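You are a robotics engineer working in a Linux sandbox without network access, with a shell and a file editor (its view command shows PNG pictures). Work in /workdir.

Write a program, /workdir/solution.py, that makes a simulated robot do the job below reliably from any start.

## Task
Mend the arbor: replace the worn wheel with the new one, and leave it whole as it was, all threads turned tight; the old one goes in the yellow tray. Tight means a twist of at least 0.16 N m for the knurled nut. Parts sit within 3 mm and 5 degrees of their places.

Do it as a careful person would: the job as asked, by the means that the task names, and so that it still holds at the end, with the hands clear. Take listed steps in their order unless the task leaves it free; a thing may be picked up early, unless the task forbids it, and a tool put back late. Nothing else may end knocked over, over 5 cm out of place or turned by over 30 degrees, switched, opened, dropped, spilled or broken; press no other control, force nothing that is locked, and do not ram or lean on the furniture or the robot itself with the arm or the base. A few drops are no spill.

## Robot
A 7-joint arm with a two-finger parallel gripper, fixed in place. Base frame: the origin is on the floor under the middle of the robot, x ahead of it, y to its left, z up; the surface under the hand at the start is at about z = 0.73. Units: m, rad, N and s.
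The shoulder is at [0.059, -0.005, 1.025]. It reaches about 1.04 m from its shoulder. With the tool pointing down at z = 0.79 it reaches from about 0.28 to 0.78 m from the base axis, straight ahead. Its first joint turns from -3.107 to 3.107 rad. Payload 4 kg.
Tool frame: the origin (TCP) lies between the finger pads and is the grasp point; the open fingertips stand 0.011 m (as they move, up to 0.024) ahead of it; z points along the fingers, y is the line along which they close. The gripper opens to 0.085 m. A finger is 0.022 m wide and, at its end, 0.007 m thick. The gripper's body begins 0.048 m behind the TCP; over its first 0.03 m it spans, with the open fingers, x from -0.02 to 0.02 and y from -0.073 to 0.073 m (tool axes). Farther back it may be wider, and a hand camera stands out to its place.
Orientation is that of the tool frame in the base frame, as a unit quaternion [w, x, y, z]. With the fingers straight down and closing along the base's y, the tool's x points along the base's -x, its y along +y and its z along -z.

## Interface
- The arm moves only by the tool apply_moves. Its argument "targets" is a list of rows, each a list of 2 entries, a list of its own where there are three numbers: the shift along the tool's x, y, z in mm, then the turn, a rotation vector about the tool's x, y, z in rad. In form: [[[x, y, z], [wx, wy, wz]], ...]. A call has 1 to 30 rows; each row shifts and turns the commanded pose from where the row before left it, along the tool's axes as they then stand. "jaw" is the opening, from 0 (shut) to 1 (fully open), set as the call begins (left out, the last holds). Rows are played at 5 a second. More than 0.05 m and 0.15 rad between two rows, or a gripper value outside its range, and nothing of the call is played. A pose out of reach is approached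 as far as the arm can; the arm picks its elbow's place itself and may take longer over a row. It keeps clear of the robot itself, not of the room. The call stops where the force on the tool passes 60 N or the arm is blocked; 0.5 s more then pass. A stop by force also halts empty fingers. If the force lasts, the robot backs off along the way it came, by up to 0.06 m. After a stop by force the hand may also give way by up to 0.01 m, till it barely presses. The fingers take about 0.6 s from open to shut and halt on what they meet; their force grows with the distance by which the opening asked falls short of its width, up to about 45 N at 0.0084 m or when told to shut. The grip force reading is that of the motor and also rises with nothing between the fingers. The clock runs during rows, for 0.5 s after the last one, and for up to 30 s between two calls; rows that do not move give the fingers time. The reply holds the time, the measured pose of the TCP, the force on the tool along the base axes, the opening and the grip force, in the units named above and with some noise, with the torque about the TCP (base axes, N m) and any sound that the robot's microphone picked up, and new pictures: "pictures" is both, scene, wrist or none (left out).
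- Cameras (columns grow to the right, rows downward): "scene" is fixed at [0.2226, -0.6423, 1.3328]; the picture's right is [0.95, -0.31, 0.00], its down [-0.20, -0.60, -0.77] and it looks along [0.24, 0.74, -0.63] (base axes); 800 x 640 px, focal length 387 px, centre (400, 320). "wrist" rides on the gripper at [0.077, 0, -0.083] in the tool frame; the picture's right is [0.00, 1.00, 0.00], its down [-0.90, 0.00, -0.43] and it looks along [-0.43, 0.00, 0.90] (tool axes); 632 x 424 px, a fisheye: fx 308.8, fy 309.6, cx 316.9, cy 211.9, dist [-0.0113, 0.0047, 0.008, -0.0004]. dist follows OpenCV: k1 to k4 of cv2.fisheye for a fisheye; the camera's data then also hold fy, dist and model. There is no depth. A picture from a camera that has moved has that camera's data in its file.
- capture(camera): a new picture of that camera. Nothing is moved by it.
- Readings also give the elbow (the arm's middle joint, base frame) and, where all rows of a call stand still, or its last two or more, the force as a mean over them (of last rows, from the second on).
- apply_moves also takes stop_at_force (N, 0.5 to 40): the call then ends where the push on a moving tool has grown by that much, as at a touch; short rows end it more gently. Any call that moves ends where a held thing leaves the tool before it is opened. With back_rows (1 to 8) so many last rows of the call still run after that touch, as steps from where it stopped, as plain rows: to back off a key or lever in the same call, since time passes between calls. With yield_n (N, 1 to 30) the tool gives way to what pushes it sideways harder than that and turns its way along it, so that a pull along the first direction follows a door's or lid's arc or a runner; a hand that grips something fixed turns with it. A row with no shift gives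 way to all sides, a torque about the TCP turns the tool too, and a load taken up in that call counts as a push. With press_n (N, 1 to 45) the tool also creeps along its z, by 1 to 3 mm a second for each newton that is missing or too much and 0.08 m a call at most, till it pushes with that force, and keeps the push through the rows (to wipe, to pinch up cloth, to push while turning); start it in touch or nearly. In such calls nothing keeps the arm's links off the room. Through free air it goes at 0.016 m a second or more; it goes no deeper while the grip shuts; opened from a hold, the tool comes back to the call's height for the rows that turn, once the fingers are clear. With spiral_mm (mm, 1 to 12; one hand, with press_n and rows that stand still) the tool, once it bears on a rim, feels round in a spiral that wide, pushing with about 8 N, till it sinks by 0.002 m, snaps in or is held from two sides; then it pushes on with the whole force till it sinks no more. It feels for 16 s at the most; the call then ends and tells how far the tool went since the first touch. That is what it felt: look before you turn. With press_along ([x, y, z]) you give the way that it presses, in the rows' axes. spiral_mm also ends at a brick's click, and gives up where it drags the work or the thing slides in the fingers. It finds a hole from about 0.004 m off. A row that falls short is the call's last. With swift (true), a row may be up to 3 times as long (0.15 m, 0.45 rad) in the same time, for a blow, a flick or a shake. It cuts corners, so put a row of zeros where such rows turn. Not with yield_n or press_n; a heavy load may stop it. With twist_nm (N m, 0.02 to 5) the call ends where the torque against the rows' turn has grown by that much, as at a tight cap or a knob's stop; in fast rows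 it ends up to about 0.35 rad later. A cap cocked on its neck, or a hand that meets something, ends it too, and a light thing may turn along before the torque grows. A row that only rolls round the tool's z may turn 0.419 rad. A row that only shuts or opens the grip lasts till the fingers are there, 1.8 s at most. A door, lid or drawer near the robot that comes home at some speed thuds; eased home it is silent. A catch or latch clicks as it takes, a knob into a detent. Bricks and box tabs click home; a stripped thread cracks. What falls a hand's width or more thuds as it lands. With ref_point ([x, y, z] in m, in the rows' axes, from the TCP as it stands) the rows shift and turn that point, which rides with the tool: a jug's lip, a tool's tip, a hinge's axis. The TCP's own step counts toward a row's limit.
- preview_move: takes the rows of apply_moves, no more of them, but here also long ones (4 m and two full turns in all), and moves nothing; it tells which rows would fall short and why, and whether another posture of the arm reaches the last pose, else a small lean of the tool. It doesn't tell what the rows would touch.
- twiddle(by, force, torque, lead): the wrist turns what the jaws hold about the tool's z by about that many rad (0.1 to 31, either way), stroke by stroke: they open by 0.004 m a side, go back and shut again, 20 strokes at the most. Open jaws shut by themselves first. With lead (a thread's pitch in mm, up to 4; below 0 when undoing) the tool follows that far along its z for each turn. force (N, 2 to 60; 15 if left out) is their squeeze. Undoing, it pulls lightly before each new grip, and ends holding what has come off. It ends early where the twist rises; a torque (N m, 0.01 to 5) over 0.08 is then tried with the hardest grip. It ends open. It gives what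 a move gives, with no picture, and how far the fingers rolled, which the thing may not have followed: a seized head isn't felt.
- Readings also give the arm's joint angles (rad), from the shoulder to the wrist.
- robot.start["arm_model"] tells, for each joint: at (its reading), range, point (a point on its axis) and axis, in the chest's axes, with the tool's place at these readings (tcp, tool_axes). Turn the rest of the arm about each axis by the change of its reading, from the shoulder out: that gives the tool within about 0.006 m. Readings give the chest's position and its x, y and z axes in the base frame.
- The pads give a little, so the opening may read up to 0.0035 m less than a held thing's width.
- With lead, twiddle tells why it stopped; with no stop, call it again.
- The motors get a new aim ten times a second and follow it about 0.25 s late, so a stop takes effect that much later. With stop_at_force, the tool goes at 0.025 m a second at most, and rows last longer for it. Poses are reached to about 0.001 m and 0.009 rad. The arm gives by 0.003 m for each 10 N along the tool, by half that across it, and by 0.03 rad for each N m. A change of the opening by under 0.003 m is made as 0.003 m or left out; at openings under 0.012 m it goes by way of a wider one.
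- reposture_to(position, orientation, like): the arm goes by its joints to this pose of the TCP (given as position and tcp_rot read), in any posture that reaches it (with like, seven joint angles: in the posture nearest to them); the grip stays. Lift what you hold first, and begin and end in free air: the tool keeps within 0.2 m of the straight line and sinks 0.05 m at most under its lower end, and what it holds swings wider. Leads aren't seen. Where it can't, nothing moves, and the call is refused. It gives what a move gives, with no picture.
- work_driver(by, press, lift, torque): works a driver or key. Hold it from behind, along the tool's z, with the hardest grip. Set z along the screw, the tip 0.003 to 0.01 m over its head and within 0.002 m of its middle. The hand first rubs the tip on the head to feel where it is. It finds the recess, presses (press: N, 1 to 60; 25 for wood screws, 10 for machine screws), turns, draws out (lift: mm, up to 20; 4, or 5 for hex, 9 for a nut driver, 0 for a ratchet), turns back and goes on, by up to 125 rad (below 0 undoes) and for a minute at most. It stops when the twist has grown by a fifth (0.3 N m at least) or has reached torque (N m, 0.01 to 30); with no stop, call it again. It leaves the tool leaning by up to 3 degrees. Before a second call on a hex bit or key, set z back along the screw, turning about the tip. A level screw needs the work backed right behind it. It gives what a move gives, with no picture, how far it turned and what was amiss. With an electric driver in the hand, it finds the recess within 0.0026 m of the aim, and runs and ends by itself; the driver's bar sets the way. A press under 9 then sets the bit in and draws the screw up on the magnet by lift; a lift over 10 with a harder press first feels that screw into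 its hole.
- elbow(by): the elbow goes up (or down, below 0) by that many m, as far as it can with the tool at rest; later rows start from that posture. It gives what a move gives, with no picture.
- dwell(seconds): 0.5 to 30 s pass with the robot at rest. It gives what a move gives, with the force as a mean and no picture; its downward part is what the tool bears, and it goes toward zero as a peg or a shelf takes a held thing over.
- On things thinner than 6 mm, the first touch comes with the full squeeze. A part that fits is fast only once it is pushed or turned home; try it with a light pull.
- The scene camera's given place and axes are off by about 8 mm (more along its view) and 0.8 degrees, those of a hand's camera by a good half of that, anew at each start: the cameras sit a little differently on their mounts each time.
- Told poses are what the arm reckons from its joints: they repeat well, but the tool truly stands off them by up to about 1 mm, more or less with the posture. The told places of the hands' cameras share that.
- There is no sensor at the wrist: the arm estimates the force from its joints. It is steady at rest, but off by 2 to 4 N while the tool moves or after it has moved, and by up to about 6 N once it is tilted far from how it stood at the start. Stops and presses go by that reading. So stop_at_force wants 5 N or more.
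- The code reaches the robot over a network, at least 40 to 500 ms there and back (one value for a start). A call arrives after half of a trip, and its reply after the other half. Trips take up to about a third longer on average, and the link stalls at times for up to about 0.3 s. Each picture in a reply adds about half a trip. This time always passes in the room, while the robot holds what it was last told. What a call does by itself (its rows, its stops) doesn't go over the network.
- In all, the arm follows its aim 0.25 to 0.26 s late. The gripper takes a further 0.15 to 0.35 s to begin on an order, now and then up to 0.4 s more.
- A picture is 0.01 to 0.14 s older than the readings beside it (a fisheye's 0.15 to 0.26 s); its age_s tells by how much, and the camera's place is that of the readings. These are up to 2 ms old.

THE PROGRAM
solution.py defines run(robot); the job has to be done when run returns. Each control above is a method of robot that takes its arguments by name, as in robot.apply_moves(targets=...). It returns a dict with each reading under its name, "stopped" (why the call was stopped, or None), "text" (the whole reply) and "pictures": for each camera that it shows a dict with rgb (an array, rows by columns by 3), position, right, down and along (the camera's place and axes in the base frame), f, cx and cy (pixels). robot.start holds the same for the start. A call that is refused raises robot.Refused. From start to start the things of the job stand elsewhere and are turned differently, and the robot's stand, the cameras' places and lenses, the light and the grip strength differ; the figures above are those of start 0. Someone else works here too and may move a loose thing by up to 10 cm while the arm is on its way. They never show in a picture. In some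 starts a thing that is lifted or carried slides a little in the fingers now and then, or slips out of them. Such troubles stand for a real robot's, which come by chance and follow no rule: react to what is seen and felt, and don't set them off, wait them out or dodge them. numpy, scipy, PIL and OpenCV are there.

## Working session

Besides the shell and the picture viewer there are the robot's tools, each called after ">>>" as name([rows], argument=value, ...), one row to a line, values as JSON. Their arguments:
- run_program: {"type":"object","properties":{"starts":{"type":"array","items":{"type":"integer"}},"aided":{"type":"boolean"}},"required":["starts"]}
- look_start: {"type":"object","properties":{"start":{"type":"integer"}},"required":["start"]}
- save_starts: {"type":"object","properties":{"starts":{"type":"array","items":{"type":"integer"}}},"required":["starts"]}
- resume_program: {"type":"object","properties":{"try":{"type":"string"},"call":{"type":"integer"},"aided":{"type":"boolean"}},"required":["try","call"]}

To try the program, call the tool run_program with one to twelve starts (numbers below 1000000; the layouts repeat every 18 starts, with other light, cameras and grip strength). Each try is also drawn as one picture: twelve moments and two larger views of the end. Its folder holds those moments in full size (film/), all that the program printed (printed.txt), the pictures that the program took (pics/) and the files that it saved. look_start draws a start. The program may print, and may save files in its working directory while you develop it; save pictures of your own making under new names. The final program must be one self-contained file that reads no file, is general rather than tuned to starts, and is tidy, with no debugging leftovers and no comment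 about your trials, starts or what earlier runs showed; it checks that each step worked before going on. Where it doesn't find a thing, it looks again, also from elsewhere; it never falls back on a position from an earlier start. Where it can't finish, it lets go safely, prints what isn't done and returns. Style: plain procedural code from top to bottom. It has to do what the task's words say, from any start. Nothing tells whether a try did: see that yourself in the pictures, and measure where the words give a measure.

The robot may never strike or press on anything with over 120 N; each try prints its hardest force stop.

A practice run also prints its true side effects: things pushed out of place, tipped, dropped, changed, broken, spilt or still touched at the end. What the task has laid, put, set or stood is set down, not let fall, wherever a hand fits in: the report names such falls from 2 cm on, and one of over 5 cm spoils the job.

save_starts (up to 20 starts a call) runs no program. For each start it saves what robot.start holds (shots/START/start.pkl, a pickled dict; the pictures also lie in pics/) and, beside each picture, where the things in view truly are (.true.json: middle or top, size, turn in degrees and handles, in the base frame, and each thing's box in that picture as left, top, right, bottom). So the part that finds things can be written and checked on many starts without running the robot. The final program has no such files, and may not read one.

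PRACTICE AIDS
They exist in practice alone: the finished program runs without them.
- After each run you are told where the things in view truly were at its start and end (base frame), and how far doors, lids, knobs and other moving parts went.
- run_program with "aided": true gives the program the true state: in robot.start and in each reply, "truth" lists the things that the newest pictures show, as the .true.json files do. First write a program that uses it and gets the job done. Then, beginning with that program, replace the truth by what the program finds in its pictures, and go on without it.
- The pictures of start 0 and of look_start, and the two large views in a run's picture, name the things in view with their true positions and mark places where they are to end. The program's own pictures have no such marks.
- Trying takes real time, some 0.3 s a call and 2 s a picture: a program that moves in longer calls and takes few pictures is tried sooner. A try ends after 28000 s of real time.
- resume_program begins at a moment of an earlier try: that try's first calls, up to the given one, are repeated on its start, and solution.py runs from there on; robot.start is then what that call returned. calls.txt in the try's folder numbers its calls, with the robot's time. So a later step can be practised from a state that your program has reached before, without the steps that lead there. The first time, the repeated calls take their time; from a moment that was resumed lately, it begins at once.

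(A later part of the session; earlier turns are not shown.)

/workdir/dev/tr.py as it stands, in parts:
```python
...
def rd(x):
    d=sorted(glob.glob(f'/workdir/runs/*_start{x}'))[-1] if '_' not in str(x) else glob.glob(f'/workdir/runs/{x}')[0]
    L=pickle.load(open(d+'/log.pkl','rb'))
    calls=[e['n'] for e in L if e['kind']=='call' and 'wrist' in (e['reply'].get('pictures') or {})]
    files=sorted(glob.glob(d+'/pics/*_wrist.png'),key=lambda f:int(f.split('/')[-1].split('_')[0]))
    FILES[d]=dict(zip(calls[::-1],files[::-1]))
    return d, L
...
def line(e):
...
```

```bash
cd /workdir; sed -n 800,830p dev/main.py; for f in build.sh devlog.py ed.py tr.py vv.py t6.py t2.py lg.py; do echo "=== $f"; cat dev/$f; done; ls runs/009_start38 | head; nproc
```

```text
        ("put the nut on", put_on, NUT),
        ("tighten the nut", tighten),
        ("check the tray", stow_worn_wheel),
    ]
    try:
        while steps:
            retry(*steps[0][1:])
            steps.pop(0)
        print("Done: the new wheel is on, the nut is tight and the worn wheel is in the tray.")
    except (Mishap, robot.Refused) as reason:
        print(f"Stopped: {reason}. Not done: " + ", ".join(step[0] for step in steps) + ".")
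    try:
        let_go()
    except (Mishap, robot.Refused) as reason:
        print(f"The hand could not be taken clear: {reason}.")
=== build.sh
#!/bin/bash
cd /workdir/dev; cat main.py devlog.py "$@" > ../solution.py; python3 -c "import ast;ast.parse(open('/workdir/solution.py').read())"
=== devlog.py


# ---------------------------------------------------------------- DEV
import pickle as _pk, traceback as _tb, sys as _sys
_LOG = []
_N = SimpleNamespace(call=0)
def _slim(v):
    if isinstance(v, dict): return {k: _slim(x) for k, x in v.items() if k not in ("rgb", "image")}
    if isinstance(v, (list, tuple)): return [_slim(x) for x in v]
    if isinstance(v, SimpleNamespace): return v.name
    if callable(v): return getattr(v, "__name__", "fn")
    return v
class _Proxy:
    def __init__(self, robot): self._r = robot; self.start = robot.start; self.Refused = robot.Refused
    def __getattr__(self, name):
        def call(**kw):
            chain = []; f = _sys._getframe(1)
            while f:
                if f.f_code.co_name in _FUNCS: chain.append(f.f_code.co_name)
                f = f.f_back
            r = getattr(self._r, name)(**kw); _N.call += 1
            for p in (r.get("pictures") or {}).values(): p["call"] = _N.call
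            _LOG.append(dict(kind="call", n=_N.call, name=name, kw=kw, reply=_slim(dict(r)), chain=chain[::-1], part=_slim(getattr(hand, "part", None))))
            return r
        return call
_FUNCS = {k for k, v in list(globals().items()) if callable(v) and getattr(v, "__globals__", None) is globals() and not k.startswith("_")}
def _wrap(name):
    f = globals()[name]
    def g(*a, **k):
        try: out = f(*a, **k)
        except Mishap as e:
            _LOG.append(dict(kind="mishap", name=name, n=_N.call, text=str(e))); raise
        _LOG.append(dict(kind="fn", name=name, n=_N.call, args=_slim(a), kw=k, out=_slim(out), mount=hand.mount.copy(), tint=bench.tint, top=bench.top.copy(), offset=hand.offset.copy(), pitch=hand.pitch))
        return out
    globals()[name] = g
for _n in ("fit", "spot_part", "spot_arbor", "tray_outline", "check_grip", "plan_grip", "stack_height", "lower", "take_off", "put_on", "tighten", "stow_worn_wheel", "measure_arbor", "snap", "set_down", "take_stock"):
    _wrap(_n)
_run = run
def run(robot):
    try:
        _run(_Proxy(robot))
        if "_after" in globals(): _after(hand.robot)
    except Exception:
        print(_tb.format_exc()[-1500:])
    finally:
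        _pk.dump(_LOG, open("log.pkl", "wb"))
=== ed.py
class Ed:
    def __init__(s,f='/workdir/dev/main.py'): s.f=f; s.s=open(f).read()
    def __call__(s,a,b):
        assert s.s.count(a)==1,(s.s.count(a),a)
        s.s=s.s.replace(a,b)
    def fn(s,name,new):
        i=s.s.index(f'\ndef {name}(')+1
        j=s.s.find('\n\n\n',i); j=len(s.s)-1 if j<0 else j
        s.s=s.s[:i]+new.strip('\n')+s.s[j:]
    def save(s): open(s.f,'w').write(s.s)
=== tr.py
import pickle, sys, glob, numpy as np, json
from PIL import Image
FILES={}
def rd(x):
    d=sorted(glob.glob(f'/workdir/runs/*_start{x}'))[-1] if '_' not in str(x) else glob.glob(f'/workdir/runs/{x}')[0]
    L=pickle.load(open(d+'/log.pkl','rb'))
    calls=[e['n'] for e in L if e['kind']=='call' and 'wrist' in (e['reply'].get('pictures') or {})]
    files=sorted(glob.glob(d+'/pics/*_wrist.png'),key=lambda f:int(f.split('/')[-1].split('_')[0]))
    FILES[d]=dict(zip(calls[::-1],files[::-1]))
    return d, L
def picture(d,p):
    import cv2
    p=dict(p); p['rgb']=np.array(Image.open(FILES[d][p['call']]).convert('RGB'))
    p['image']=cv2.GaussianBlur(p['rgb'].astype(np.float32),(0,0),0.8); return p
def truth(r): return {('lower' if t['name']=='arbor flange' and t['centre'][2]==0.816 else t['name']):t for t in r.get('truth',[])}
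def R(x,n=4): return np.round(np.array(x,float),n).tolist()
def line(e):
    if e['kind']=='call':
        r=e['reply']; kw={k:(round(v,3) if isinstance(v,float) else v) for k,v in e['kw'].items() if k!='targets'}
        ch='>'.join(c for c in e['chain'][1:] if c not in('retry','play'))[-46:]
        if 'position' not in r:
            return f"{e['n']} SNAP {ch} "+' '.join(f"{k[:6]}{t['centre']}/{t['tilt']}" for k,t in truth(r).items() if k in('knurled nut','arbor flange','new wheel','worn wheel'))
        return f"{e['n']} {r['time_s']:.0f}s {ch} x{len(e['kw'].get('targets',[]))} {kw or ''} p{R(r['position'])} F{R(r['contact_force'],0)} Tz{r['wrist_torque'][2]} w{r['width']} {(r['stopped'] or '')[:70]}"
    if e['kind']=='mishap': return f"   !! {e['name']}: {e['text']}"
    if e['name']=='fit': return f"   fit {e['args'][0]} n{len(e['args'][1])} {R(e['out'][0][:5])} q{e['out'][1]:.2f}"+(f" mount{R(e['out'][0][5:]*1000,1)}" if e['args'][0]=='arbor' else '')
    if e['name']=='check_grip': return f"   check_grip {e['out']} {R(e['offset']*1000,1)} {e['pitch']:.3f}"
    if e['name'] in('snap','lower'): return None
    return f"   {e['name']} {e['out']}"
if __name__=='__main__':
    d,L=rd(sys.argv[1]); a,b=int(sys.argv[2]),int(sys.argv[3])
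    for e in L:
        if a<=e['n']<=b and line(e): print(line(e))
=== vv.py
from tr import *
from lg import mont
import main as m
from main import *
hand.shoulder=np.array([.06,0,1.025])
def snaps(x):
    d,L=rd(x); last=None
    for e in L:
        if e['kind']=='call': last=e
        if e['kind']=='fn' and e['name']=='snap':
            yield d,e,last
def use(d,e):
    hand.mount=e['mount']; bench.tint=e['tint']; bench.top=e['top']
    return picture(d,e['out'])
def patch(pic,c,z,half=45):
    g=np.arange(-half,half+.1,1)/1000
    P=np.stack([c[0]+g[:,None]+0*g, c[1]+g+0*g[:,None], np.full((len(g),len(g)),z)],-1)
    return sample(pic,project(pic,P,hand.mount))
def draw(pic,part,state,sc=3,half=60):
    uv=outline(pic,arc_points(part.arcs),state)
    c=((uv.min(0)+uv.max(0))/2).round().astype(int)
    im=cv2.getRectSubPix(pic['rgb'],(2*half+1,2*half+1),(float(c[0]),float(c[1])))
    im=cv2.resize(im,None,fx=sc,fy=sc,interpolation=cv2.INTER_CUBIC)
    for p in (uv-c+half+.5)*sc-.5: cv2.circle(im,(int(round(p[0])),int(round(p[1]))),1,(0,255,255),-1)
    return im
NAMES={'knurled nut':NUT,'arbor flange':FLANGE,'worn wheel':WORN_WHEEL,'new wheel':NEW_WHEEL}
=== t6.py
# draw fits of a part
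from vv import *
ims=[];lab=[]
name=sys.argv[1]; part=[p for p in NAMES.values() if p.name==name][0]; tn=[k for k,p in NAMES.items() if p is part][0]
for x in sys.argv[2:]:
    d,L=rd(x); T={}
    for e in L:
        if e['kind']=='call':
            c=e
            if 'truth' in e['reply'] and e['name']=='capture': T=truth(e['reply'])
        if e['kind']=='fn' and e['name']=='fit' and e['args'][0]==name and not e['kw']:
            if len(e['args'][1])==1 and not c['part']: continue
            pic=picture(d,e['args'][1][-1]); st,q=e['out']
            t=T.get(tn); err=R((st[:3]-axis_of(st)*part.height/2-t['centre'])*1000,1) if t else None
            ims.append(draw(pic,part,st,sc=2,half=55 if part.radius<.02 else 70)); lab.append(f"{x} {e['n']} q{q:.2f} {err}\n{R(st[3:5],2)} tilt {t and t['tilt']}")
mont(ims[:36],6,labels=lab)
=== t2.py
from t1 import *
import copy
runs=[]
for d in sorted(glob.glob('../runs/007*')):
    L=load(d); bench.tint=None; hand.mount=np.zeros(6)
    T={t['name']:t for l in L for t in l[1]['truth']}
    top=np.array(T['knurled nut']['centre'])+.007*UP
    PA=[prep(l[1]) for l in L if l[0]=='arbor']; PW=[prep(l[1]) for l in L if l[0]=='wheel']; PS=[prep(l[1]) for l in L if l[0]=='survey']
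    md=[1e-6]*2+[.004]*3+[.006]*3
    st,q=fit(STACK,PA,top,UP,[.01,.01,.0001]+md,slack=28); hand.mount=st[5:]
    w=np.array(T['new wheel']['centre'])+.008*UP
    sw,q=fit(NEW_WHEEL,PW,w,UP,[.01,.01,.006,.2,.2])
    obs=[]
    for part,s,P in ((STACK,st,PA+PS),(NEW_WHEEL,sw,PW+PS)):
        for p in P:
            uv=project(p,s[:3],hand.mount)
            if any(p is x for x in PS) and not (30<uv[1]<235): continue
            pts=arc_points(part.arcs)
            s1,q=fit(part,[p],s[:3],axis_of(s),[.003,.003,.003],slack=8)
            if q>.7: obs.append((part,p,trace_edges(p,pts,s1,2,0)))
    runs.append((d,top,np.array(T['new wheel']['centre']),T['new wheel']['tilt'],st,sw,obs)); print(d,len(obs))
def arcs(part,dx): return [(a[0]+u,a[1]+v,*a[2:]) for a,(u,v) in zip(part.arcs,dx.reshape(-1,2))]
def pts(part,dx):
    P=arc_points(part.arcs); k=0
    for a,(u,v) in zip(part.arcs,dx.reshape(-1,2)):
        n=len(arc_points([a])); P[k:k+n,0]+=u/1000; P[k:k+n,1]+=v/1000; k+=n
    return P
nS,nW=2*len(STACK.arcs),2*len(NEW_WHEEL.arcs)
def res(x):
    out=[x[:nS]/1.0*2, x[nS:nS+nW]/np.tile([1.,.1],nW//2)*2]; PP={'arbor':pts(STACK,x[:nS]),'new wheel':pts(NEW_WHEEL,x[nS:nS+nW])}
    for k,(d,top,w,tilt,st,sw,obs) in enumerate(runs):
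        y=x[nS+nW+14*k:][:14]/1000; mount=y[:6]
        A=np.r_[top+y[6:9],0,0,mount]; sl=y[12:14]*10+(sw[3:5] if tilt else 0); W=np.r_[0,0,0,sl,mount]; W[:3]=w+y[9:12]+.008*axis_of(W)
        out+=[y/np.r_[[.004]*3,[.008]*3,.001,.001,.0005,.001,.001,.0005,[.01 if tilt else .0002]*2]*2]
        for part,p,(px,nm,wt) in obs:
            out.append(((outline(p,PP[part.name],A if part is STACK else W)-px)*nm).sum(1)*wt)
    return np.concatenate(out)
r=least_squares(res,np.zeros(nS+nW+14*len(runs)),loss='soft_l1',max_nfev=12); x=r.x
print([np.round(a[:2],2) for a in arcs(STACK,x[:nS])],[np.round(a[:2],2) for a in arcs(NEW_WHEEL,x[nS:nS+nW])])
print(np.round(x[nS+nW:].reshape(-1,14),1), np.sqrt(np.mean(r.fun**2)))
=== lg.py
import pickle, glob, cv2, numpy as np
from PIL import Image, ImageDraw
def load(d):
    L = pickle.load(open(d + '/log.pkl', 'rb'))
    for t, r in L:
        for c in r.get('pictures', {}).values():
            if c['rgb'].ndim < 3: c['rgb'] = cv2.imdecode(c['rgb'], 1)
    return L
def mont(ims, cols, out='/tmp/a.png', sc=1.0, labels=None):
    ims = [np.asarray(i) for i in ims]
    ims = [np.dstack([i]*3) if i.ndim == 2 else i for i in ims]
    ims = [Image.fromarray(np.clip(i,0,255).astype(np.uint8)) for i in ims]
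    if sc != 1: ims = [i.resize((int(i.width*sc), int(i.height*sc)), Image.BICUBIC) for i in ims]
    W = max(i.width for i in ims); H = max(i.height for i in ims)
    m = Image.new('RGB', (W*cols, H*((len(ims)+cols-1)//cols)))
    for k, i in enumerate(ims):
        if labels: ImageDraw.Draw(i).text((3,3), str(labels[k]), fill=(255,255,0))
        m.paste(i, ((k%cols)*W, (k//cols)*H))
    m.save(out)
calls.txt
film
film.png
log.pkl
pics
printed.txt
solution.py
2
```

```bash
cd /workdir/dev; python3 - <<'E'
from tr import *
for x in ('009_start38','009_start40'):
    d,L=rd(x)
    on=False
    k=[i for i,e in enumerate(L) if e['kind']=='call' and 'tighten' in e['chain']]
    kk=[i for i,e in enumerate(L) if e['kind']=='call' and 'slide_on' in e['chain'] and e['part']=='nut']
    print(x)
    for e in L[kk[0]:k[0]+8]+L[k[-1]-22:k[-1]+2]:
        if line(e): print(line(e)[:230])
E
```

```text
009_start38
183 412s run>put_on>slide_on>travel>rise>go x4  p[0.5447, -0.1168, 0.9049] F[-1.0, -1.0, -2.0] Tz0.08 w0.0273 
184 415s run>put_on>slide_on>travel>go x13  p[0.6996, -0.1538, 0.9039] F[-0.0, 1.0, -2.0] Tz-0.02 w0.0273 
185 SNAP run>put_on>slide_on>check_grip>snap new wh[0.699, -0.155, 0.83]/0 arbor [0.699, -0.155, 0.844]/0 knurle[0.699, -0.154, 0.882]/1 worn w[0.584, -0.396, 0.742]/0
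   fit nut n1 [0.6995, -0.154, 0.8885, -0.0033, -0.0072] q0.97
   check_grip True [-0.3, -0.0, 15.4] 0.002
186 417s run>put_on>slide_on>go x2  p[0.6997, -0.1539, 0.9008] F[-2.0, 0.0, -2.0] Tz0.06 w0.0273 
187 418s run>put_on>slide_on>go x2  p[0.6981, -0.1537, 0.901] F[-0.0, 0.0, -3.0] Tz0.0 w0.0273 
188 420s run>put_on>slide_on>lower>go x8 {'stop_at_force': 7} p[0.6993, -0.1544, 0.888] F[0.0, 0.0, 1.0] Tz-0.01 w0.0273 stopped in row 7: the force on the tool changed by as much as was aske
189 427s run>put_on>slide_on>go x30 {'twist_nm': 1.0} p[0.6987, -0.1552, 0.887] F[-1.0, -3.0, 3.0] Tz0.06 w0.0273 
190 428s run>put_on>slide_on>go x1 {'twist_nm': 1.0} p[0.6987, -0.1552, 0.887] F[-1.0, -3.0, 4.0] Tz0.06 w0.0273 
191 430s run>put_on>slide_on>go x2  p[0.6988, -0.1552, 0.887] F[-0.0, -3.0, -2.0] Tz0.0 w0.0273 
192 431s run>put_on>slide_on>go x2  p[0.6987, -0.1553, 0.8869] F[-2.0, -3.0, 2.0] Tz0.02 w0.0273 
193 432s run>put_on>slide_on>release>set_opening x1 {'jaw': 0.459} p[0.6988, -0.1538, 0.8859] F[-2.0, -1.0, 2.0] Tz-0.12 w0.0394 
194 434s run>put_on>is_on_spindle>stack_height>rise>go x2  p[0.6983, -0.1536, 0.9007] F[-1.0, 0.0, -1.0] Tz-0.1 w0.0394 
195 435s >put_on>is_on_spindle>stack_height>set_opening x1 {'jaw': 0.212} p[0.6982, -0.1537, 0.9006] F[-1.0, 0.0, -1.0] Tz-0.1 w0.0183 
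196 436s un>put_on>is_on_spindle>stack_height>travel>go x2  p[0.6993, -0.1543, 0.9005] F[-0.0, 0.0, -1.0] Tz-0.13 w0.0183 
197 438s run>put_on>is_on_spindle>stack_height>lower>go x22 {'stop_at_force': 7} p[0.6992, -0.1536, 0.8967] F[-1.0, -1.0, 0.0] Tz-0.15 w0.0179 stopped in row 5: the force on the tool changed by as much as was aske
198 440s run>put_on>is_on_spindle>stack_height>lower>go x20 {'stop_at_force': 7} p[0.6995, -0.1542, 0.8966] F[-1.0, -0.0, 1.0] Tz-0.17 w0.0183 stopped in row 3: the force on the tool changed by as much as was aske
199 441s run>put_on>is_on_spindle>stack_height>go x2  p[0.6996, -0.1544, 0.8986] F[-1.0, -1.0, -1.0] Tz0.04 w0.0183 
   stack_height 0.8724
   stack_height 0.8724
   put_on None
   stack_height 0.8724
200 442s run>tighten>reach_for_stack>go x2  p[0.6995, -0.154, 0.9031] F[0.0, -0.0, 1.0] Tz0.09 w0.0183 
201 444s run>tighten>reach_for_stack>set_opening x1 {'jaw': 0.471} p[0.6995, -0.154, 0.9032] F[1.0, -0.0, 1.0] Tz0.03 w0.0406 
202 450s run>tighten>reach_for_stack>go x30  p[0.699, -0.1544, 0.9031] F[-2.0, 1.0, -0.0] Tz-0.04 w0.0406 
203 453s run>tighten>reach_for_stack>go x7  p[0.6999, -0.1544, 0.9031] F[0.0, 0.0, -1.0] Tz-0.11 w0.0406 
204 455s run>tighten>reach_for_stack>lower>go x7 {'stop_at_force': 7} p[0.6997, -0.1543, 0.8855] F[-0.0, 0.0, -0.0] Tz-0.09 w0.0406 
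205 456s run>tighten>grip>set_opening x1 {'jaw': 0.265} p[0.699, -0.1546, 0.8858] F[-2.0, -0.0, -0.0] Tz-0.08 w0.0277 
206 465s run>tighten>roll x14 {'twist_nm': 0.25} p[0.6993, -0.1551, 0.8846] F[-2.0, -2.0, -1.0] Tz0.18 w0.0273 
270 620s run>tighten>roll x2  p[0.6989, -0.1541, 0.878] F[-1.0, 0.0, -1.0] Tz-0.03 w0.0394 
271 621s run>tighten>go x2  p[0.6989, -0.1541, 0.8782] F[-2.0, 0.0, -1.0] Tz-0.04 w0.0394 
272 622s run>tighten>grip>set_opening x1 {'jaw': 0.124} p[0.6988, -0.1542, 0.8782] F[-2.0, 0.0, -1.0] Tz-0.03 w0.0277 
273 624s run>tighten>roll x14 {'twist_nm': 0.25} p[0.6988, -0.1541, 0.8781] F[-1.0, -0.0, -1.0] Tz-0.31 w0.0281 stopped in row 1: the torque grew by the amount asked; the commanded p
274 626s run>tighten>roll x9  p[0.6987, -0.1536, 0.878] F[2.0, 2.0, -0.0] Tz0.14 w0.0273 
275 628s run>tighten x0 {'seconds': 0.5} p[0.6987, -0.1536, 0.878] F[2.0, 2.0, -1.0] Tz0.05 w0.0269 
276 629s run>tighten>release>set_opening x1 {'jaw': 0.459} p[0.6986, -0.1543, 0.8783] F[-1.0, 1.0, 0.0] Tz-0.06 w0.0394 
277 630s run>tighten x0 {'seconds': 0.5} p[0.6986, -0.1543, 0.8782] F[-0.0, 1.0, 0.0] Tz-0.07 w0.0394 
278 632s run>tighten>roll x2  p[0.6985, -0.1545, 0.8774] F[0.0, -0.0, -1.0] Tz0.2 w0.0394 
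279 633s run>tighten>go x2  p[0.6993, -0.1536, 0.8789] F[-0.0, -0.0, -1.0] Tz0.01 w0.0394 
280 634s run>tighten>grip>set_opening x1 {'jaw': 0.088} p[0.6987, -0.1539, 0.879] F[-2.0, -1.0, 0.0] Tz0.05 w0.0281 
281 636s run>tighten>roll x13 {'twist_nm': 0.25} p[0.6988, -0.154, 0.8789] F[-2.0, -1.0, -2.0] Tz-0.35 w0.0277 stopped in row 1: the torque grew by the amount asked; the commanded p
282 638s run>tighten>roll x9  p[0.6989, -0.1533, 0.8788] F[2.0, 2.0, -0.0] Tz0.27 w0.0269 
283 640s run>tighten x0 {'seconds': 0.5} p[0.6989, -0.1533, 0.8788] F[2.0, 2.0, 0.0] Tz0.26 w0.0269 
284 641s run>tighten>release>set_opening x1 {'jaw': 0.459} p[0.6985, -0.1545, 0.8789] F[-1.0, 1.0, -0.0] Tz-0.09 w0.0394 
285 642s run>tighten x0 {'seconds': 0.5} p[0.6985, -0.1545, 0.8787] F[-1.0, 1.0, -0.0] Tz-0.08 w0.0394 
286 644s run>tighten>stack_height>rise>go x2  p[0.6988, -0.1542, 0.9007] F[-1.0, 0.0, -0.0] Tz-0.06 w0.0394 
287 645s run>tighten>stack_height>set_opening x1 {'jaw': 0.212} p[0.6987, -0.1543, 0.9004] F[-0.0, 0.0, -1.0] Tz-0.06 w0.0183 
288 646s run>tighten>stack_height>travel>go x2  p[0.6994, -0.1532, 0.9001] F[-0.0, 0.0, -1.0] Tz-0.1 w0.0183 
289 649s run>tighten>stack_height>lower>go x21 {'stop_at_force': 7} p[0.6992, -0.1542, 0.8884] F[-0.0, -0.0, 1.0] Tz0.11 w0.0183 stopped in row 7: the force on the tool changed by as much as was aske
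290 650s run>tighten>stack_height>lower>go x17 {'stop_at_force': 7} p[0.6996, -0.1536, 0.8885] F[-0.0, 1.0, 0.0] Tz0.14 w0.0179 stopped in row 4: the force on the tool changed by as much as was aske
291 652s run>tighten>stack_height>go x2  p[0.6992, -0.1546, 0.8907] F[0.0, 1.0, -2.0] Tz0.03 w0.0183 
   stack_height 0.8643
009_start40
226 495s run>put_on>slide_on>travel>rise>go x4  p[0.5227, -0.1032, 0.9037] F[-1.0, 0.0, 0.0] Tz0.28 w0.0273 
227 499s run>put_on>slide_on>travel>go x13  p[0.674, -0.1378, 0.9033] F[-2.0, -1.0, 0.0] Tz0.23 w0.0273 
228 SNAP run>put_on>slide_on>check_grip>snap new wh[0.675, -0.138, 0.83]/0 arbor [0.675, -0.138, 0.844]/0 knurle[0.674, -0.138, 0.883]/0 worn w[0.701, -0.36, 0.742]/0
   fit nut n1 [0.6733, -0.1392, 0.89, 0.0016, 0.0011] q1.00
   check_grip True [-1.5, -0.0, 13.3] -0.002
229 500s run>put_on>slide_on>go x2  p[0.6739, -0.1372, 0.8992] F[-1.0, -1.0, 2.0] Tz0.21 w0.0273 
230 502s run>put_on>slide_on>go x2  p[0.675, -0.1367, 0.8979] F[-1.0, 1.0, 3.0] Tz0.16 w0.0273 
231 504s run>put_on>slide_on>lower>go x7 {'stop_at_force': 7} p[0.6744, -0.1378, 0.8872] F[-1.0, 2.0, 2.0] Tz0.24 w0.0273 stopped in row 7: the force on the tool changed by as much as was aske
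232 511s run>put_on>slide_on>go x30 {'twist_nm': 1.0} p[0.6751, -0.1372, 0.8858] F[-0.0, 4.0, 4.0] Tz0.16 w0.0273 
233 512s run>put_on>slide_on>go x1 {'twist_nm': 1.0} p[0.6751, -0.1372, 0.8858] F[-1.0, 4.0, 4.0] Tz0.18 w0.0273 
234 513s run>put_on>slide_on>go x2  p[0.6752, -0.1371, 0.8859] F[2.0, 2.0, -2.0] Tz0.15 w0.0273 
235 514s run>put_on>slide_on>go x2  p[0.6752, -0.1371, 0.8859] F[0.0, 2.0, 2.0] Tz0.14 w0.0273 
236 515s run>put_on>slide_on>release>set_opening x1 {'jaw': 0.459} p[0.6735, -0.1402, 0.8849] F[-0.0, 2.0, 2.0] Tz0.07 w0.0393 
237 516s run>put_on>is_on_spindle>stack_height>rise>go x2  p[0.6732, -0.1403, 0.9005] F[-1.0, 1.0, 1.0] Tz0.03 w0.0393 
238 518s >put_on>is_on_spindle>stack_height>set_opening x1 {'jaw': 0.212} p[0.6734, -0.1401, 0.9006] F[-1.0, 1.0, 1.0] Tz0.03 w0.0185 
239 519s un>put_on>is_on_spindle>stack_height>travel>go x2  p[0.6743, -0.1385, 0.9008] F[-3.0, -2.0, 2.0] Tz0.06 w0.0185 
240 521s run>put_on>is_on_spindle>stack_height>lower>go x22 {'stop_at_force': 7} p[0.6739, -0.1385, 0.8966] F[-1.0, -0.0, 2.0] Tz0.18 w0.0185 stopped in row 5: the force on the tool changed by as much as was aske
241 522s run>put_on>is_on_spindle>stack_height>lower>go x20 {'stop_at_force': 7} p[0.6741, -0.1386, 0.8966] F[-1.0, 0.0, 2.0] Tz0.22 w0.0185 stopped in row 3: the force on the tool changed by as much as was aske
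242 524s run>put_on>is_on_spindle>stack_height>go x2  p[0.674, -0.1383, 0.8994] F[0.0, -0.0, 4.0] Tz0.14 w0.0185 
   stack_height 0.8724
   stack_height 0.8724
   put_on None
   stack_height 0.8724
243 525s run>tighten>reach_for_stack>go x2  p[0.6739, -0.1382, 0.903] F[0.0, -1.0, 2.0] Tz0.13 w0.0185 
244 526s run>tighten>reach_for_stack>set_opening x1 {'jaw': 0.471} p[0.6738, -0.1381, 0.9028] F[0.0, -1.0, 2.0] Tz0.14 w0.0403 
245 533s run>tighten>reach_for_stack>go x30  p[0.6732, -0.1379, 0.9023] F[-2.0, 1.0, 2.0] Tz0.16 w0.0403 
246 535s run>tighten>reach_for_stack>go x7  p[0.6741, -0.1382, 0.903] F[-3.0, 1.0, 0.0] Tz0.22 w0.0403 
247 538s run>tighten>reach_for_stack>lower>go x7 {'stop_at_force': 7} p[0.6736, -0.1376, 0.8842] F[-1.0, 1.0, 2.0] Tz0.29 w0.0403 
248 539s run>tighten>grip>set_opening x1 {'jaw': 0.265} p[0.6747, -0.1375, 0.885] F[1.0, 3.0, 3.0] Tz0.07 w0.0273 
249 546s run>tighten>roll x14 {'twist_nm': 0.25} p[0.6746, -0.1376, 0.8838] F[2.0, 2.0, 2.0] Tz0.18 w0.0273 
289 658s run>tighten>roll x10  p[0.6734, -0.1368, 0.8772] F[-2.0, -2.0, 1.0] Tz0.15 w0.0387 
290 659s run>tighten>go x2  p[0.6742, -0.1379, 0.8773] F[-2.0, -0.0, 1.0] Tz0.2 w0.0387 
291 661s run>tighten>grip>set_opening x1 {'jaw': 0.229} p[0.675, -0.1382, 0.8777] F[0.0, 1.0, 4.0] Tz0.14 w0.0281 
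292 662s run>tighten>roll x13 {'twist_nm': 0.25} p[0.6746, -0.1377, 0.8772] F[0.0, -0.0, 2.0] Tz0.02 w0.0273 stopped in row 2: the torque grew by the amount asked; the commanded p
293 665s run>tighten>roll x9  p[0.6746, -0.1375, 0.8772] F[-0.0, -0.0, 0.0] Tz0.41 w0.0281 
294 666s run>tighten x0 {'seconds': 0.5} p[0.6746, -0.1375, 0.8772] F[-0.0, -0.0, 0.0] Tz0.36 w0.0281 
295 668s run>tighten>release>set_opening x1 {'jaw': 0.459} p[0.6746, -0.1375, 0.8772] F[-0.0, -0.0, 0.0] Tz0.22 w0.0387 
296 669s run>tighten x0 {'seconds': 0.5} p[0.6746, -0.1375, 0.8772] F[-0.0, -0.0, 0.0] Tz0.22 w0.0387 
297 671s run>tighten>roll x3  p[0.6746, -0.1377, 0.8774] F[0.0, -0.0, 1.0] Tz0.06 w0.0387 
298 672s run>tighten>go x2  p[0.6737, -0.1381, 0.8769] F[0.0, 2.0, 0.0] Tz0.16 w0.0387 
299 673s run>tighten>grip>set_opening x1 {'jaw': 0.194} p[0.6746, -0.1374, 0.8773] F[2.0, 1.0, 2.0] Tz0.09 w0.0281 
300 674s run>tighten>roll x14 {'twist_nm': 0.25} p[0.6742, -0.1368, 0.8768] F[-1.0, -1.0, 2.0] Tz-0.08 w0.0273 stopped in row 2: the torque grew by the amount asked; the commanded p
301 677s run>tighten>roll x9  p[0.6748, -0.1358, 0.8769] F[1.0, 2.0, 2.0] Tz0.38 w0.0281 
302 678s run>tighten x0 {'seconds': 0.5} p[0.6749, -0.1358, 0.8769] F[1.0, 2.0, 2.0] Tz0.36 w0.0281 
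303 680s run>tighten>release>set_opening x1 {'jaw': 0.459} p[0.6737, -0.1366, 0.8771] F[-3.0, 1.0, 3.0] Tz0.09 w0.0387 
304 681s run>tighten x0 {'seconds': 0.5} p[0.6738, -0.1365, 0.877] F[-3.0, 1.0, 2.0] Tz0.08 w0.0387 
305 682s run>tighten>stack_height>rise>go x2  p[0.6739, -0.1358, 0.9008] F[-0.0, 1.0, 3.0] Tz0.07 w0.0387 
306 684s run>tighten>stack_height>set_opening x1 {'jaw': 0.212} p[0.6739, -0.1359, 0.9008] F[-0.0, 1.0, 2.0] Tz0.08 w0.0179 
307 685s run>tighten>stack_height>travel>go x2  p[0.6743, -0.138, 0.9005] F[-1.0, 1.0, 3.0] Tz0.07 w0.0179 
308 688s run>tighten>stack_height>lower>go x21 {'stop_at_force': 7} p[0.6747, -0.1379, 0.8887] F[-1.0, 1.0, 2.0] Tz0.17 w0.0179 stopped in row 8: the force on the tool changed by as much as was aske
309 689s run>tighten>stack_height>lower>go x18 {'stop_at_force': 7} p[0.6748, -0.1379, 0.8887] F[-1.0, 1.0, 1.0] Tz0.19 w0.0179 stopped in row 4: the force on the tool changed by as much as was aske
310 690s run>tighten>stack_height>go x2  p[0.674, -0.1385, 0.8917] F[-1.0, -0.0, 2.0] Tz0.03 w0.0179 
   stack_height 0.8645
```

```bash
cd /workdir/dev; python3 t6.py flange 009_start36 009_start37 009_start38 009_start40 009_start45 009_start53
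```

```text
(no output)
```

View /tmp/a.png

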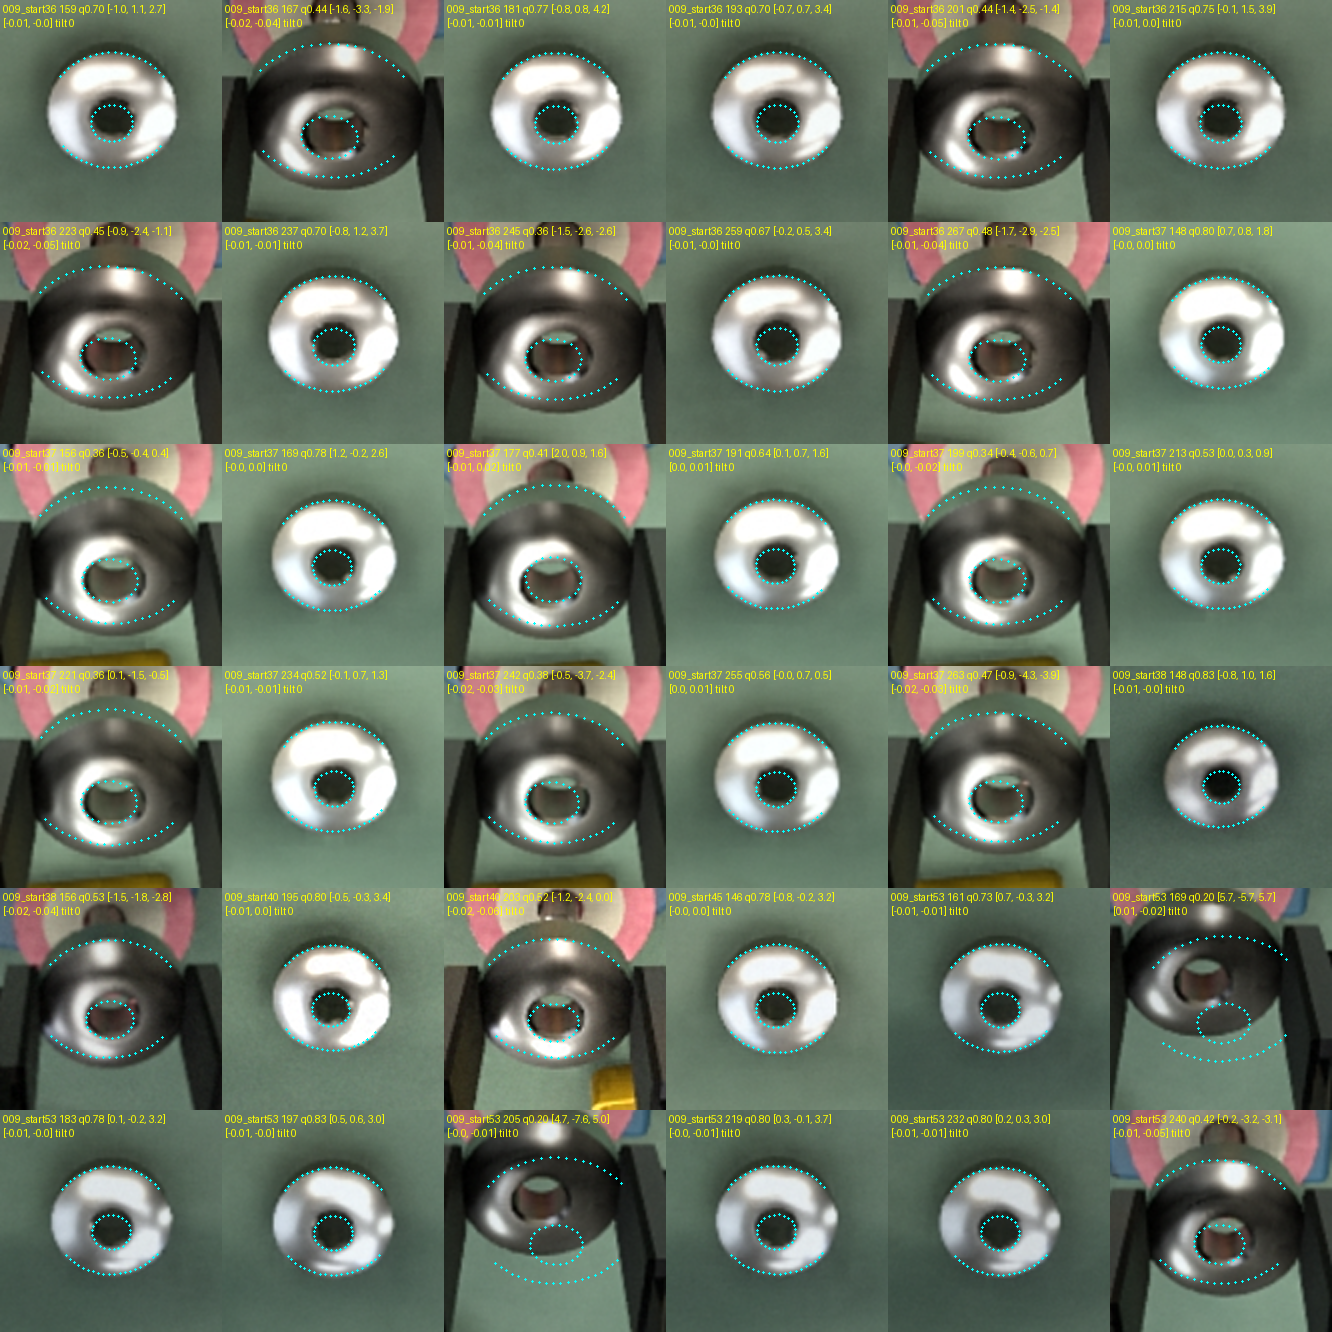

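```bash
cd /workdir/dev; python3 tr.py 009_start38 232 272 | cut -c1-200 | grep -v "go x\|set_opening x1 {'jaw': 0.459"; python3 - <<'E'
from tr import *
d,L=rd('009_start38')
for e in L:
    if e['kind']=='call' and e['n'] in (273,274): print(e['reply']['text'][:900]); print(e['kw'])
E
ls /workdir/runs/009_start38 ; grep -il twiddle /workdir/runs/*/solution.py
```

```text
233 534s run>tighten>grip>set_opening x1 {'jaw': 0.229} p[0.6987, -0.1544, 0.8819] F[-1.0, 1.0, -1.0] Tz-0.02 w0.0277 
234 540s run>tighten>roll x13 {'twist_nm': 0.25} p[0.6987, -0.1557, 0.8809] F[-0.0, -4.0, -2.0] Tz0.11 w0.0277 
236 547s run>tighten>roll x12  p[0.6994, -0.1543, 0.8806] F[-1.0, 1.0, -1.0] Tz0.09 w0.0398 
238 550s run>tighten>grip>set_opening x1 {'jaw': 0.229} p[0.6989, -0.1544, 0.8814] F[-1.0, 0.0, -1.0] Tz0.08 w0.0281 
239 555s run>tighten>roll x14 {'twist_nm': 0.25} p[0.6987, -0.1554, 0.8805] F[0.0, -4.0, -0.0] Tz0.03 w0.0281 
241 562s run>tighten>roll x13  p[0.699, -0.1547, 0.88] F[-0.0, 1.0, 0.0] Tz-0.15 w0.0386 
243 565s run>tighten>grip>set_opening x1 {'jaw': 0.229} p[0.6986, -0.1538, 0.8806] F[-4.0, 0.0, 1.0] Tz-0.06 w0.0273 
244 573s run>tighten>roll x14 {'twist_nm': 0.25} p[0.6982, -0.1562, 0.8799] F[-2.0, -4.0, -0.0] Tz0.08 w0.0273 
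246 579s run>tighten>roll x13  p[0.6993, -0.1544, 0.8793] F[-2.0, 1.0, -1.0] Tz0.01 w0.0394 
248 582s run>tighten>grip>set_opening x1 {'jaw': 0.229} p[0.6983, -0.1539, 0.8806] F[-4.0, -0.0, -0.0] Tz0.07 w0.0281 
249 586s run>tighten>roll x13 {'twist_nm': 0.25} p[0.6994, -0.1549, 0.8799] F[-2.0, -1.0, -0.0] Tz-0.29 w0.0281 stopped in row 8: the torque grew by the amount asked; the commanded p
250 588s run>tighten>roll x9  p[0.6997, -0.1552, 0.8799] F[-0.0, -0.0, -0.0] Tz0.14 w0.0281 
251 590s run>tighten x0 {'seconds': 0.5} p[0.6997, -0.1552, 0.8799] F[0.0, -0.0, -0.0] Tz0.12 w0.0281 
253 592s run>tighten x0 {'seconds': 0.5} p[0.6997, -0.1551, 0.8799] F[0.0, 0.0, -1.0] Tz-0.06 w0.0386 
254 596s run>tighten>roll x9  p[0.6997, -0.1551, 0.8803] F[0.0, 1.0, -1.0] Tz-0.04 w0.0386 
256 598s run>tighten>grip>set_opening x1 {'jaw': 0.194} p[0.6987, -0.1546, 0.8791] F[-1.0, 1.0, -1.0] Tz-0.04 w0.0277 
257 600s run>tighten>roll x14 {'twist_nm': 0.25} p[0.6989, -0.1548, 0.879] F[-1.0, -0.0, -2.0] Tz-0.23 w0.0281 stopped in row 1: the torque grew by the amount asked; the commanded p
258 602s run>tighten>roll x9  p[0.6989, -0.1544, 0.879] F[1.0, 1.0, -1.0] Tz0.09 w0.0273 
259 604s run>tighten x0 {'seconds': 0.5} p[0.6989, -0.1544, 0.879] F[1.0, 1.0, -1.0] Tz0.06 w0.0273 
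261 606s run>tighten x0 {'seconds': 0.5} p[0.6989, -0.1544, 0.879] F[0.0, -0.0, -1.0] Tz-0.04 w0.0394 
262 608s run>tighten>roll x2  p[0.6991, -0.1549, 0.8798] F[-0.0, 0.0, -1.0] Tz-0.03 w0.0394 
264 610s run>tighten>grip>set_opening x1 {'jaw': 0.159} p[0.6989, -0.1542, 0.8783] F[-1.0, 0.0, -0.0] Tz-0.05 w0.0277 
265 611s run>tighten>roll x14 {'twist_nm': 0.25} p[0.699, -0.1544, 0.8782] F[-2.0, -1.0, 0.0] Tz-0.32 w0.0281 stopped in row 1: the torque grew by the amount asked; the commanded p
266 614s run>tighten>roll x9  p[0.699, -0.154, 0.8781] F[-1.0, -1.0, -1.0] Tz0.15 w0.0273 
267 615s run>tighten x0 {'seconds': 0.5} p[0.699, -0.154, 0.8781] F[-1.0, -1.0, -1.0] Tz0.12 w0.0273 
269 618s run>tighten x0 {'seconds': 0.5} p[0.699, -0.154, 0.8781] F[-0.0, -2.0, -1.0] Tz-0.07 w0.0394 
270 620s run>tighten>roll x2  p[0.6989, -0.1541, 0.878] F[-1.0, 0.0, -1.0] Tz-0.03 w0.0394 
272 622s run>tighten>grip>set_opening x1 {'jaw': 0.124} p[0.6988, -0.1542, 0.8782] F[-2.0, 0.0, -1.0] Tz-0.03 w0.0277 
time_s: 623.5
position: [0.6988, -0.1541, 0.8781]
tcp_rot: [-0.001, 0.481, 0.877, 0.0]
contact_force: [-0.8, -0.2, -0.6]
wrist_torque: [-0.19, 0.03, -0.31]
width: 0.0281
gripper_force: 39.7
joint angles: [-0.525, 1.162, -1.044, 0.784, 0.916, 1.527, 2.005]
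elbow: [0.3883, -0.2, 1.1971]
joints allow a turn about the tool's z of: [5.411, -1.047]
chest position: [-0.0002, -0.0001, 1.0248]
chest axes: [[1.0, 0.0, 0.0], [0.0, 1.0, 0.0], [0.0, 0.0, 1.0]]
stopped in row 1: the torque grew by the amount asked; the commanded pose is now the measured one
{'targets': [[[0, 0, 0], [0, 0, np.float64(0.3667974379436571)]], [[0, 0, 0], [0, 0, np.float64(0.3667974379436571)]], [[0, 0, 0], [0, 0, np.float64(0.3667974379436571)]], [[0, 0, 0], [0, 0, np.float64(0.3667974379436571)]], [[0, 0, 0], [0, 0, np.float64(0.3667974379436571)]], [[0, 0, 0], [0, 0, np.float64(0.3667974379436571)]], [[0, 0, 1.1459155902616465], [0, 0, 0]], [[0, 0, 0], [0, 0, np.float64(0.3667974379436571)]], [[0, 0, 0], [0, 0, np.float64(0.3667974379436571)]], [[0, 0, 0], [0, 0, np.float64(0.3667974379436571)]], [[0, 0, 0], [0, 0, np.float64(0.3667974379436571)]], [[0, 0, 0], [0, 0, np.float64(0.3667974379436571)]], [[0, 0, 0], [0, 0, np.float64(0.3667974379436571)]], [[0, 0, 0], [0, 0, 0]]], 'twist_nm': 0.25}
time_s: 626.2
position: [0.6987, -0.1536, 0.878]
tcp_rot: [-0.002, 0.6, 0.8, 0.001]
contact_force: [1.8, 1.5, -0.5]
wrist_torque: [-0.19, 0.06, 0.14]
width: 0.0273
gripper_force: 40.3
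joint angles: [-0.517, 1.15, -0.997, 0.782, 0.871, 1.513, 1.738]
elbow: [0.3879, -0.1959, 1.2009]
joints allow a turn about the tool's z of: [5.236, -1.396]
chest position: [-0.0001, -0.0001, 1.0248]
chest axes: [[1.0, 0.0, -0.0001], [0.0, 1.0, 0.0], [0.0001, 0.0, 1.0]]
{'targets': [[[0, 0, 0], [0, 0, 0.0375]], [[0, 0, 0], [0, 0, 0.0375]], [[0, 0, 0], [0, 0, 0.0375]], [[0, 0, 0], [0, 0, 0.0375]], [[0, 0, 0], [0, 0, 0.0375]], [[0, 0, 0], [0, 0, 0.0375]], [[0, 0, 0], [0, 0, 0.0375]], [[0, 0, 0], [0, 0, 0.0375]], [[0, 0, 0], [0, 0, 0]]]}
calls.txt
film
film.png
log.pkl
pics
printed.txt
solution.py
/workdir/runs/003_start0/solution.py
/workdir/runs/004_start0/solution.py
```

```bash
cd /workdir/runs; grep -n -i twiddle 003_start0/solution.py 004_start0/solution.py | head; head -c 2500 003_start0/printed.txt; echo ......; head -c 3000 004_start0/printed.txt; echo; head -5 009_start38/calls.txt; sed -n 245,250p 009_start38/calls.txt | cut -c1-200
```

```text
003_start0/solution.py:52:        S.r = robot.twiddle(by=-12, force=30, lead=-1.5, torque=1.0)
004_start0/solution.py:43:        S.r = robot.twiddle(by=-12, force=30, lead=-1.5, torque=1.0)
GO [ 0.549 -0.109  0.95 ] err [ 0.5 -0.1  0.5] [-0.001 -0.004  0.001] time_s: 3.3 | position: [0.5495, -0.1091, 0.9505] | tcp_rot: [0.001, -0.707, 0.708, 0.002] | contact_force: [-0.3, -0.6, -0.1] | wrist_torque: [0.0, -0.14, 0.18] | width: 0.0852 | gripper_force: 0.0 | joint angles: [-0.188, 0.534, 0.058, 1.452, -0.035, 1.159, -1.319] | joints allow a turn about the tool's z of: [2.618, -5.236]
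GO [ 0.549 -0.109  0.762] err [-0.6 -0.8  0.1] [ 0.001 -0.001  0.003] time_s: 6.2 | position: [0.5484, -0.1098, 0.7621] | tcp_rot: [0.001, -0.706, 0.708, 0.0] | contact_force: [0.0, -0.7, -0.3] | mean force: [0.12, -0.95, -0.9] | wrist_torque: [0.26, -0.02, 0.29] | width: 0.0852 | gripper_force: 0.0 | joint angles: [-0.201, 0.805, 0.038, 1.66, -0.045, 0.677, -1.309] | joints allow a turn about the tool's z of: [2.618, -5.236]
GO [ 0.549 -0.109  0.735] err [ 0.  -0.3  5.8] [-0.001  0.007 -0.007] time_s: 10.1 | position: [0.549, -0.1093, 0.7408] | tcp_rot: [0.003, 0.71, -0.705, 0.002] | contact_force: [-1.9, -1.2, -0.8] | wrist_torque: [0.24, -0.13, 0.15] | width: 0.0852 | gripper_force: 0.0 | joint angles: [-0.19, 0.845, 0.045, 1.665, -0.045, 0.634, -1.307] | joints allow a turn about the tool's z of: [2.618, -5.236] | stopped in row 14: the force on the tool changed by as much as was asked; the commanded pose now lies on the row's line, as far along as the tool got
DWELL time_s: 11.5 | position: [0.5492, -0.1093, 0.7408] | tcp_rot: [0.003, 0.71, -0.705, 0.002] | contact_force: [-1.5, -1.2, -1.3] | mean force: [-1.59, -1.22, -1.1] | wrist_torque: [0.24, -0.14, 0.15] | width: 0.0852 | gripper_force: 0.3 | joint angles: [-0.19, 0.845, 0.045, 1.663, -0.045, 0.634, -1.307]
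GO [ 0.549 -0.109  0.762] err [-0.5  0.7  0. ] [ 0.001 -0.001  0.001] time_s: 13.3 | position: [0.5485, -0.1083, 0.762] | tcp_rot: [0.001, -0.707, 0.708, 0.0] | contact_force: [-0.5, -0.8, -1.7] | mean force: [-0.51, -0.83, -1.36] | wrist_torque: [0.15, 0.05, 0.06] | width: 0.0604 | gripper_force: 0.1 | joint angles: [-0.195, 0.803, 0.044, 1.662, -0.054, 0.677, -1.307] | joints allow a turn about the tool's z of: [2.618, -5.236]
GO [ 0.549 -0.109  0.735] err [-0.4 -0.5 13.8] [ 0.001 -0.001  0.003] time_s: 16.3 | position: [0.5486, -0.1095, 0.7488] | tcp_rot: [0.001, -0.706, 0.708, 0.0] | contact_force: [0.2, 0.5, -0.3] | wrist_torque: [0.1, 0.0, 0.21] | width: 0.0604 | gripper_force: 0.1 | joint angles: [-0.195, 0.829, 0.045, 1.663, -0.058, 0.649, -1.302] | joints allow a turn about the tool's z of: [......
TW time_s: 351.9 | position: [0.5687, 0.0207, 0.8893] | contact_force: [-0.1, -0.1, -0.8] | mean force: [-0.04, -0.22, -0.96] | wrist_torque: [0.14, 0.03, 0.18] | width: 0.042 | gripper_force: 0.1 | fingers rolled: -3.054 | strokes: 4 | stopped: it turns too hard, or the strokes slip, at about 0.64 N m
   TRUTH [('new wheel', [0.49, 0.233, 0.747], -4.0, 0), ('arbor flange', [0.569, 0.021, 0.844], -80.0, 0), ('knurled nut', [0.569, 0.021, 0.866], 37.0, 0), ('worn wheel', [0.569, 0.021, 0.83], -80.0, 0)]
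TW time_s: 415.3 | position: [0.5691, 0.0209, 0.8913] | contact_force: [0.2, -0.5, -1.0] | mean force: [0.24, -0.41, -0.96] | wrist_torque: [0.17, 0.09, 0.09] | width: 0.042 | gripper_force: 0.0 | fingers rolled: -10.821 | strokes: 4
   TRUTH [('new wheel', [0.49, 0.233, 0.747], -4.0, 0), ('arbor flange', [0.569, 0.021, 0.844], -80.0, 0), ('knurled nut', [0.569, 0.021, 0.866], 38.0, 0), ('worn wheel', [0.569, 0.021, 0.83], -80.0, 0)]
TW time_s: 464.1 | position: [0.5686, 0.0209, 0.8932] | contact_force: [-0.4, -0.7, -0.5] | mean force: [-0.35, -0.54, -0.62] | wrist_torque: [0.21, -0.09, 0.16] | width: 0.0408 | gripper_force: 0.0 | fingers rolled: -4.259 | strokes: 4 | stopped: it turns too hard, or the strokes slip, at about 0.63 N m
   TRUTH [('new wheel', [0.49, 0.233, 0.747], -4.0, 0), ('arbor flange', [0.569, 0.021, 0.844], -80.0, 0), ('knurled nut', [0.569, 0.021, 0.866], 37.0, 0), ('worn wheel', [0.569, 0.021, 0.83], -80.0, 0)]
TW time_s: 513.8 | position: [0.5691, 0.0208, 0.8981] | contact_force: [-1.0, 0.0, -0.4] | mean force: [-1.0, 0.09, -0.42] | wrist_torque: [-0.03, 0.02, 0.22] | width: 0.0 | gripper_force: 35.5 | fingers rolled: -5.184 | strokes: 3 | stopped: the grip shut on nothing
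   TRUTH [('new wheel', [0.49, 0.233, 0.747], -4.0, 0), ('arbor flange', [0.569, 0.021, 0.844], -80.0, 0), ('knurled nut', [0.569, 0.021, 0.866], 38.0, 0), ('worn wheel', [0.569, 0.021, 0.83], -80.0, 0)]
GO [0.5691 0.0208 0.9281] err [-0.1 -0.2  0. ] [0.002 0.002 0.   ] time_s: 516.9 | position: [0.569, 0.0206, 0.9281] | contact_force: [-0.1, -0.3, -1.9] | wrist_torque: [0.15, 0.08, 0.14] | width: 0.0 | gripper_force: 35.8
   TRUTH [('new wheel', [0.49, 0.233, 0.747], -4.0, 0), ('arbor flange', [0.569, 0.021, 0.844], -80.0, 0), ('knurled nut', [0.569, 0.021, 0.866], 38.0, 0), ('worn wheel', [0.569, 0.021, 0.83], -80.0, 0)]
GO [ 0.479 -0.089  0.92 ] err [-0.1  0.4  0.1] [-0.001 -0.001  0.003] time_s: 520.9 | position: [0.4789, -0.0886, 0.9201] | contact_force: [-0.3, -1.8, -0.4] | wrist_torque: [0.28, 0.05, 0.28] | width: 0.0 | gripper_force: 36.1
GO [ 0.479 -0.089  0.765] err [ 0.4 -0.8 -0.4] [ 0.     0.003 -0.   ] time_s: 522.8 | position: [0.4794, -0.0898, 0.7646] | contact_force: [0.4, -0.9, -1.0] | wrist_torque: [0.12, 0.23, 0.27] | width: 0.0 | gripper_force: 36.5
GO [ 0.479 -0.089  0.74 ] err [ 0.2 -0.1 14.1] [ 0.     0.003 -0.   ] time_s: 525.3 | position: [0.4792, -0.0891, 0.7541] | contact_force: [-0.5, -0.2, 1.2] | wrist_torque: [0.05, 0.03, 0.33
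1 7.5 s reposture_to
2 9.0 s apply_moves
3 9.3 s capture
4 12.5 s apply_moves
5 12.9 s capture
245 574.4 s apply_moves
246 579.4 s apply_moves
247 580.6 s apply_moves
248 582.1 s apply_moves
249 585.5 s apply_moves
250 588.2 s apply_moves
```

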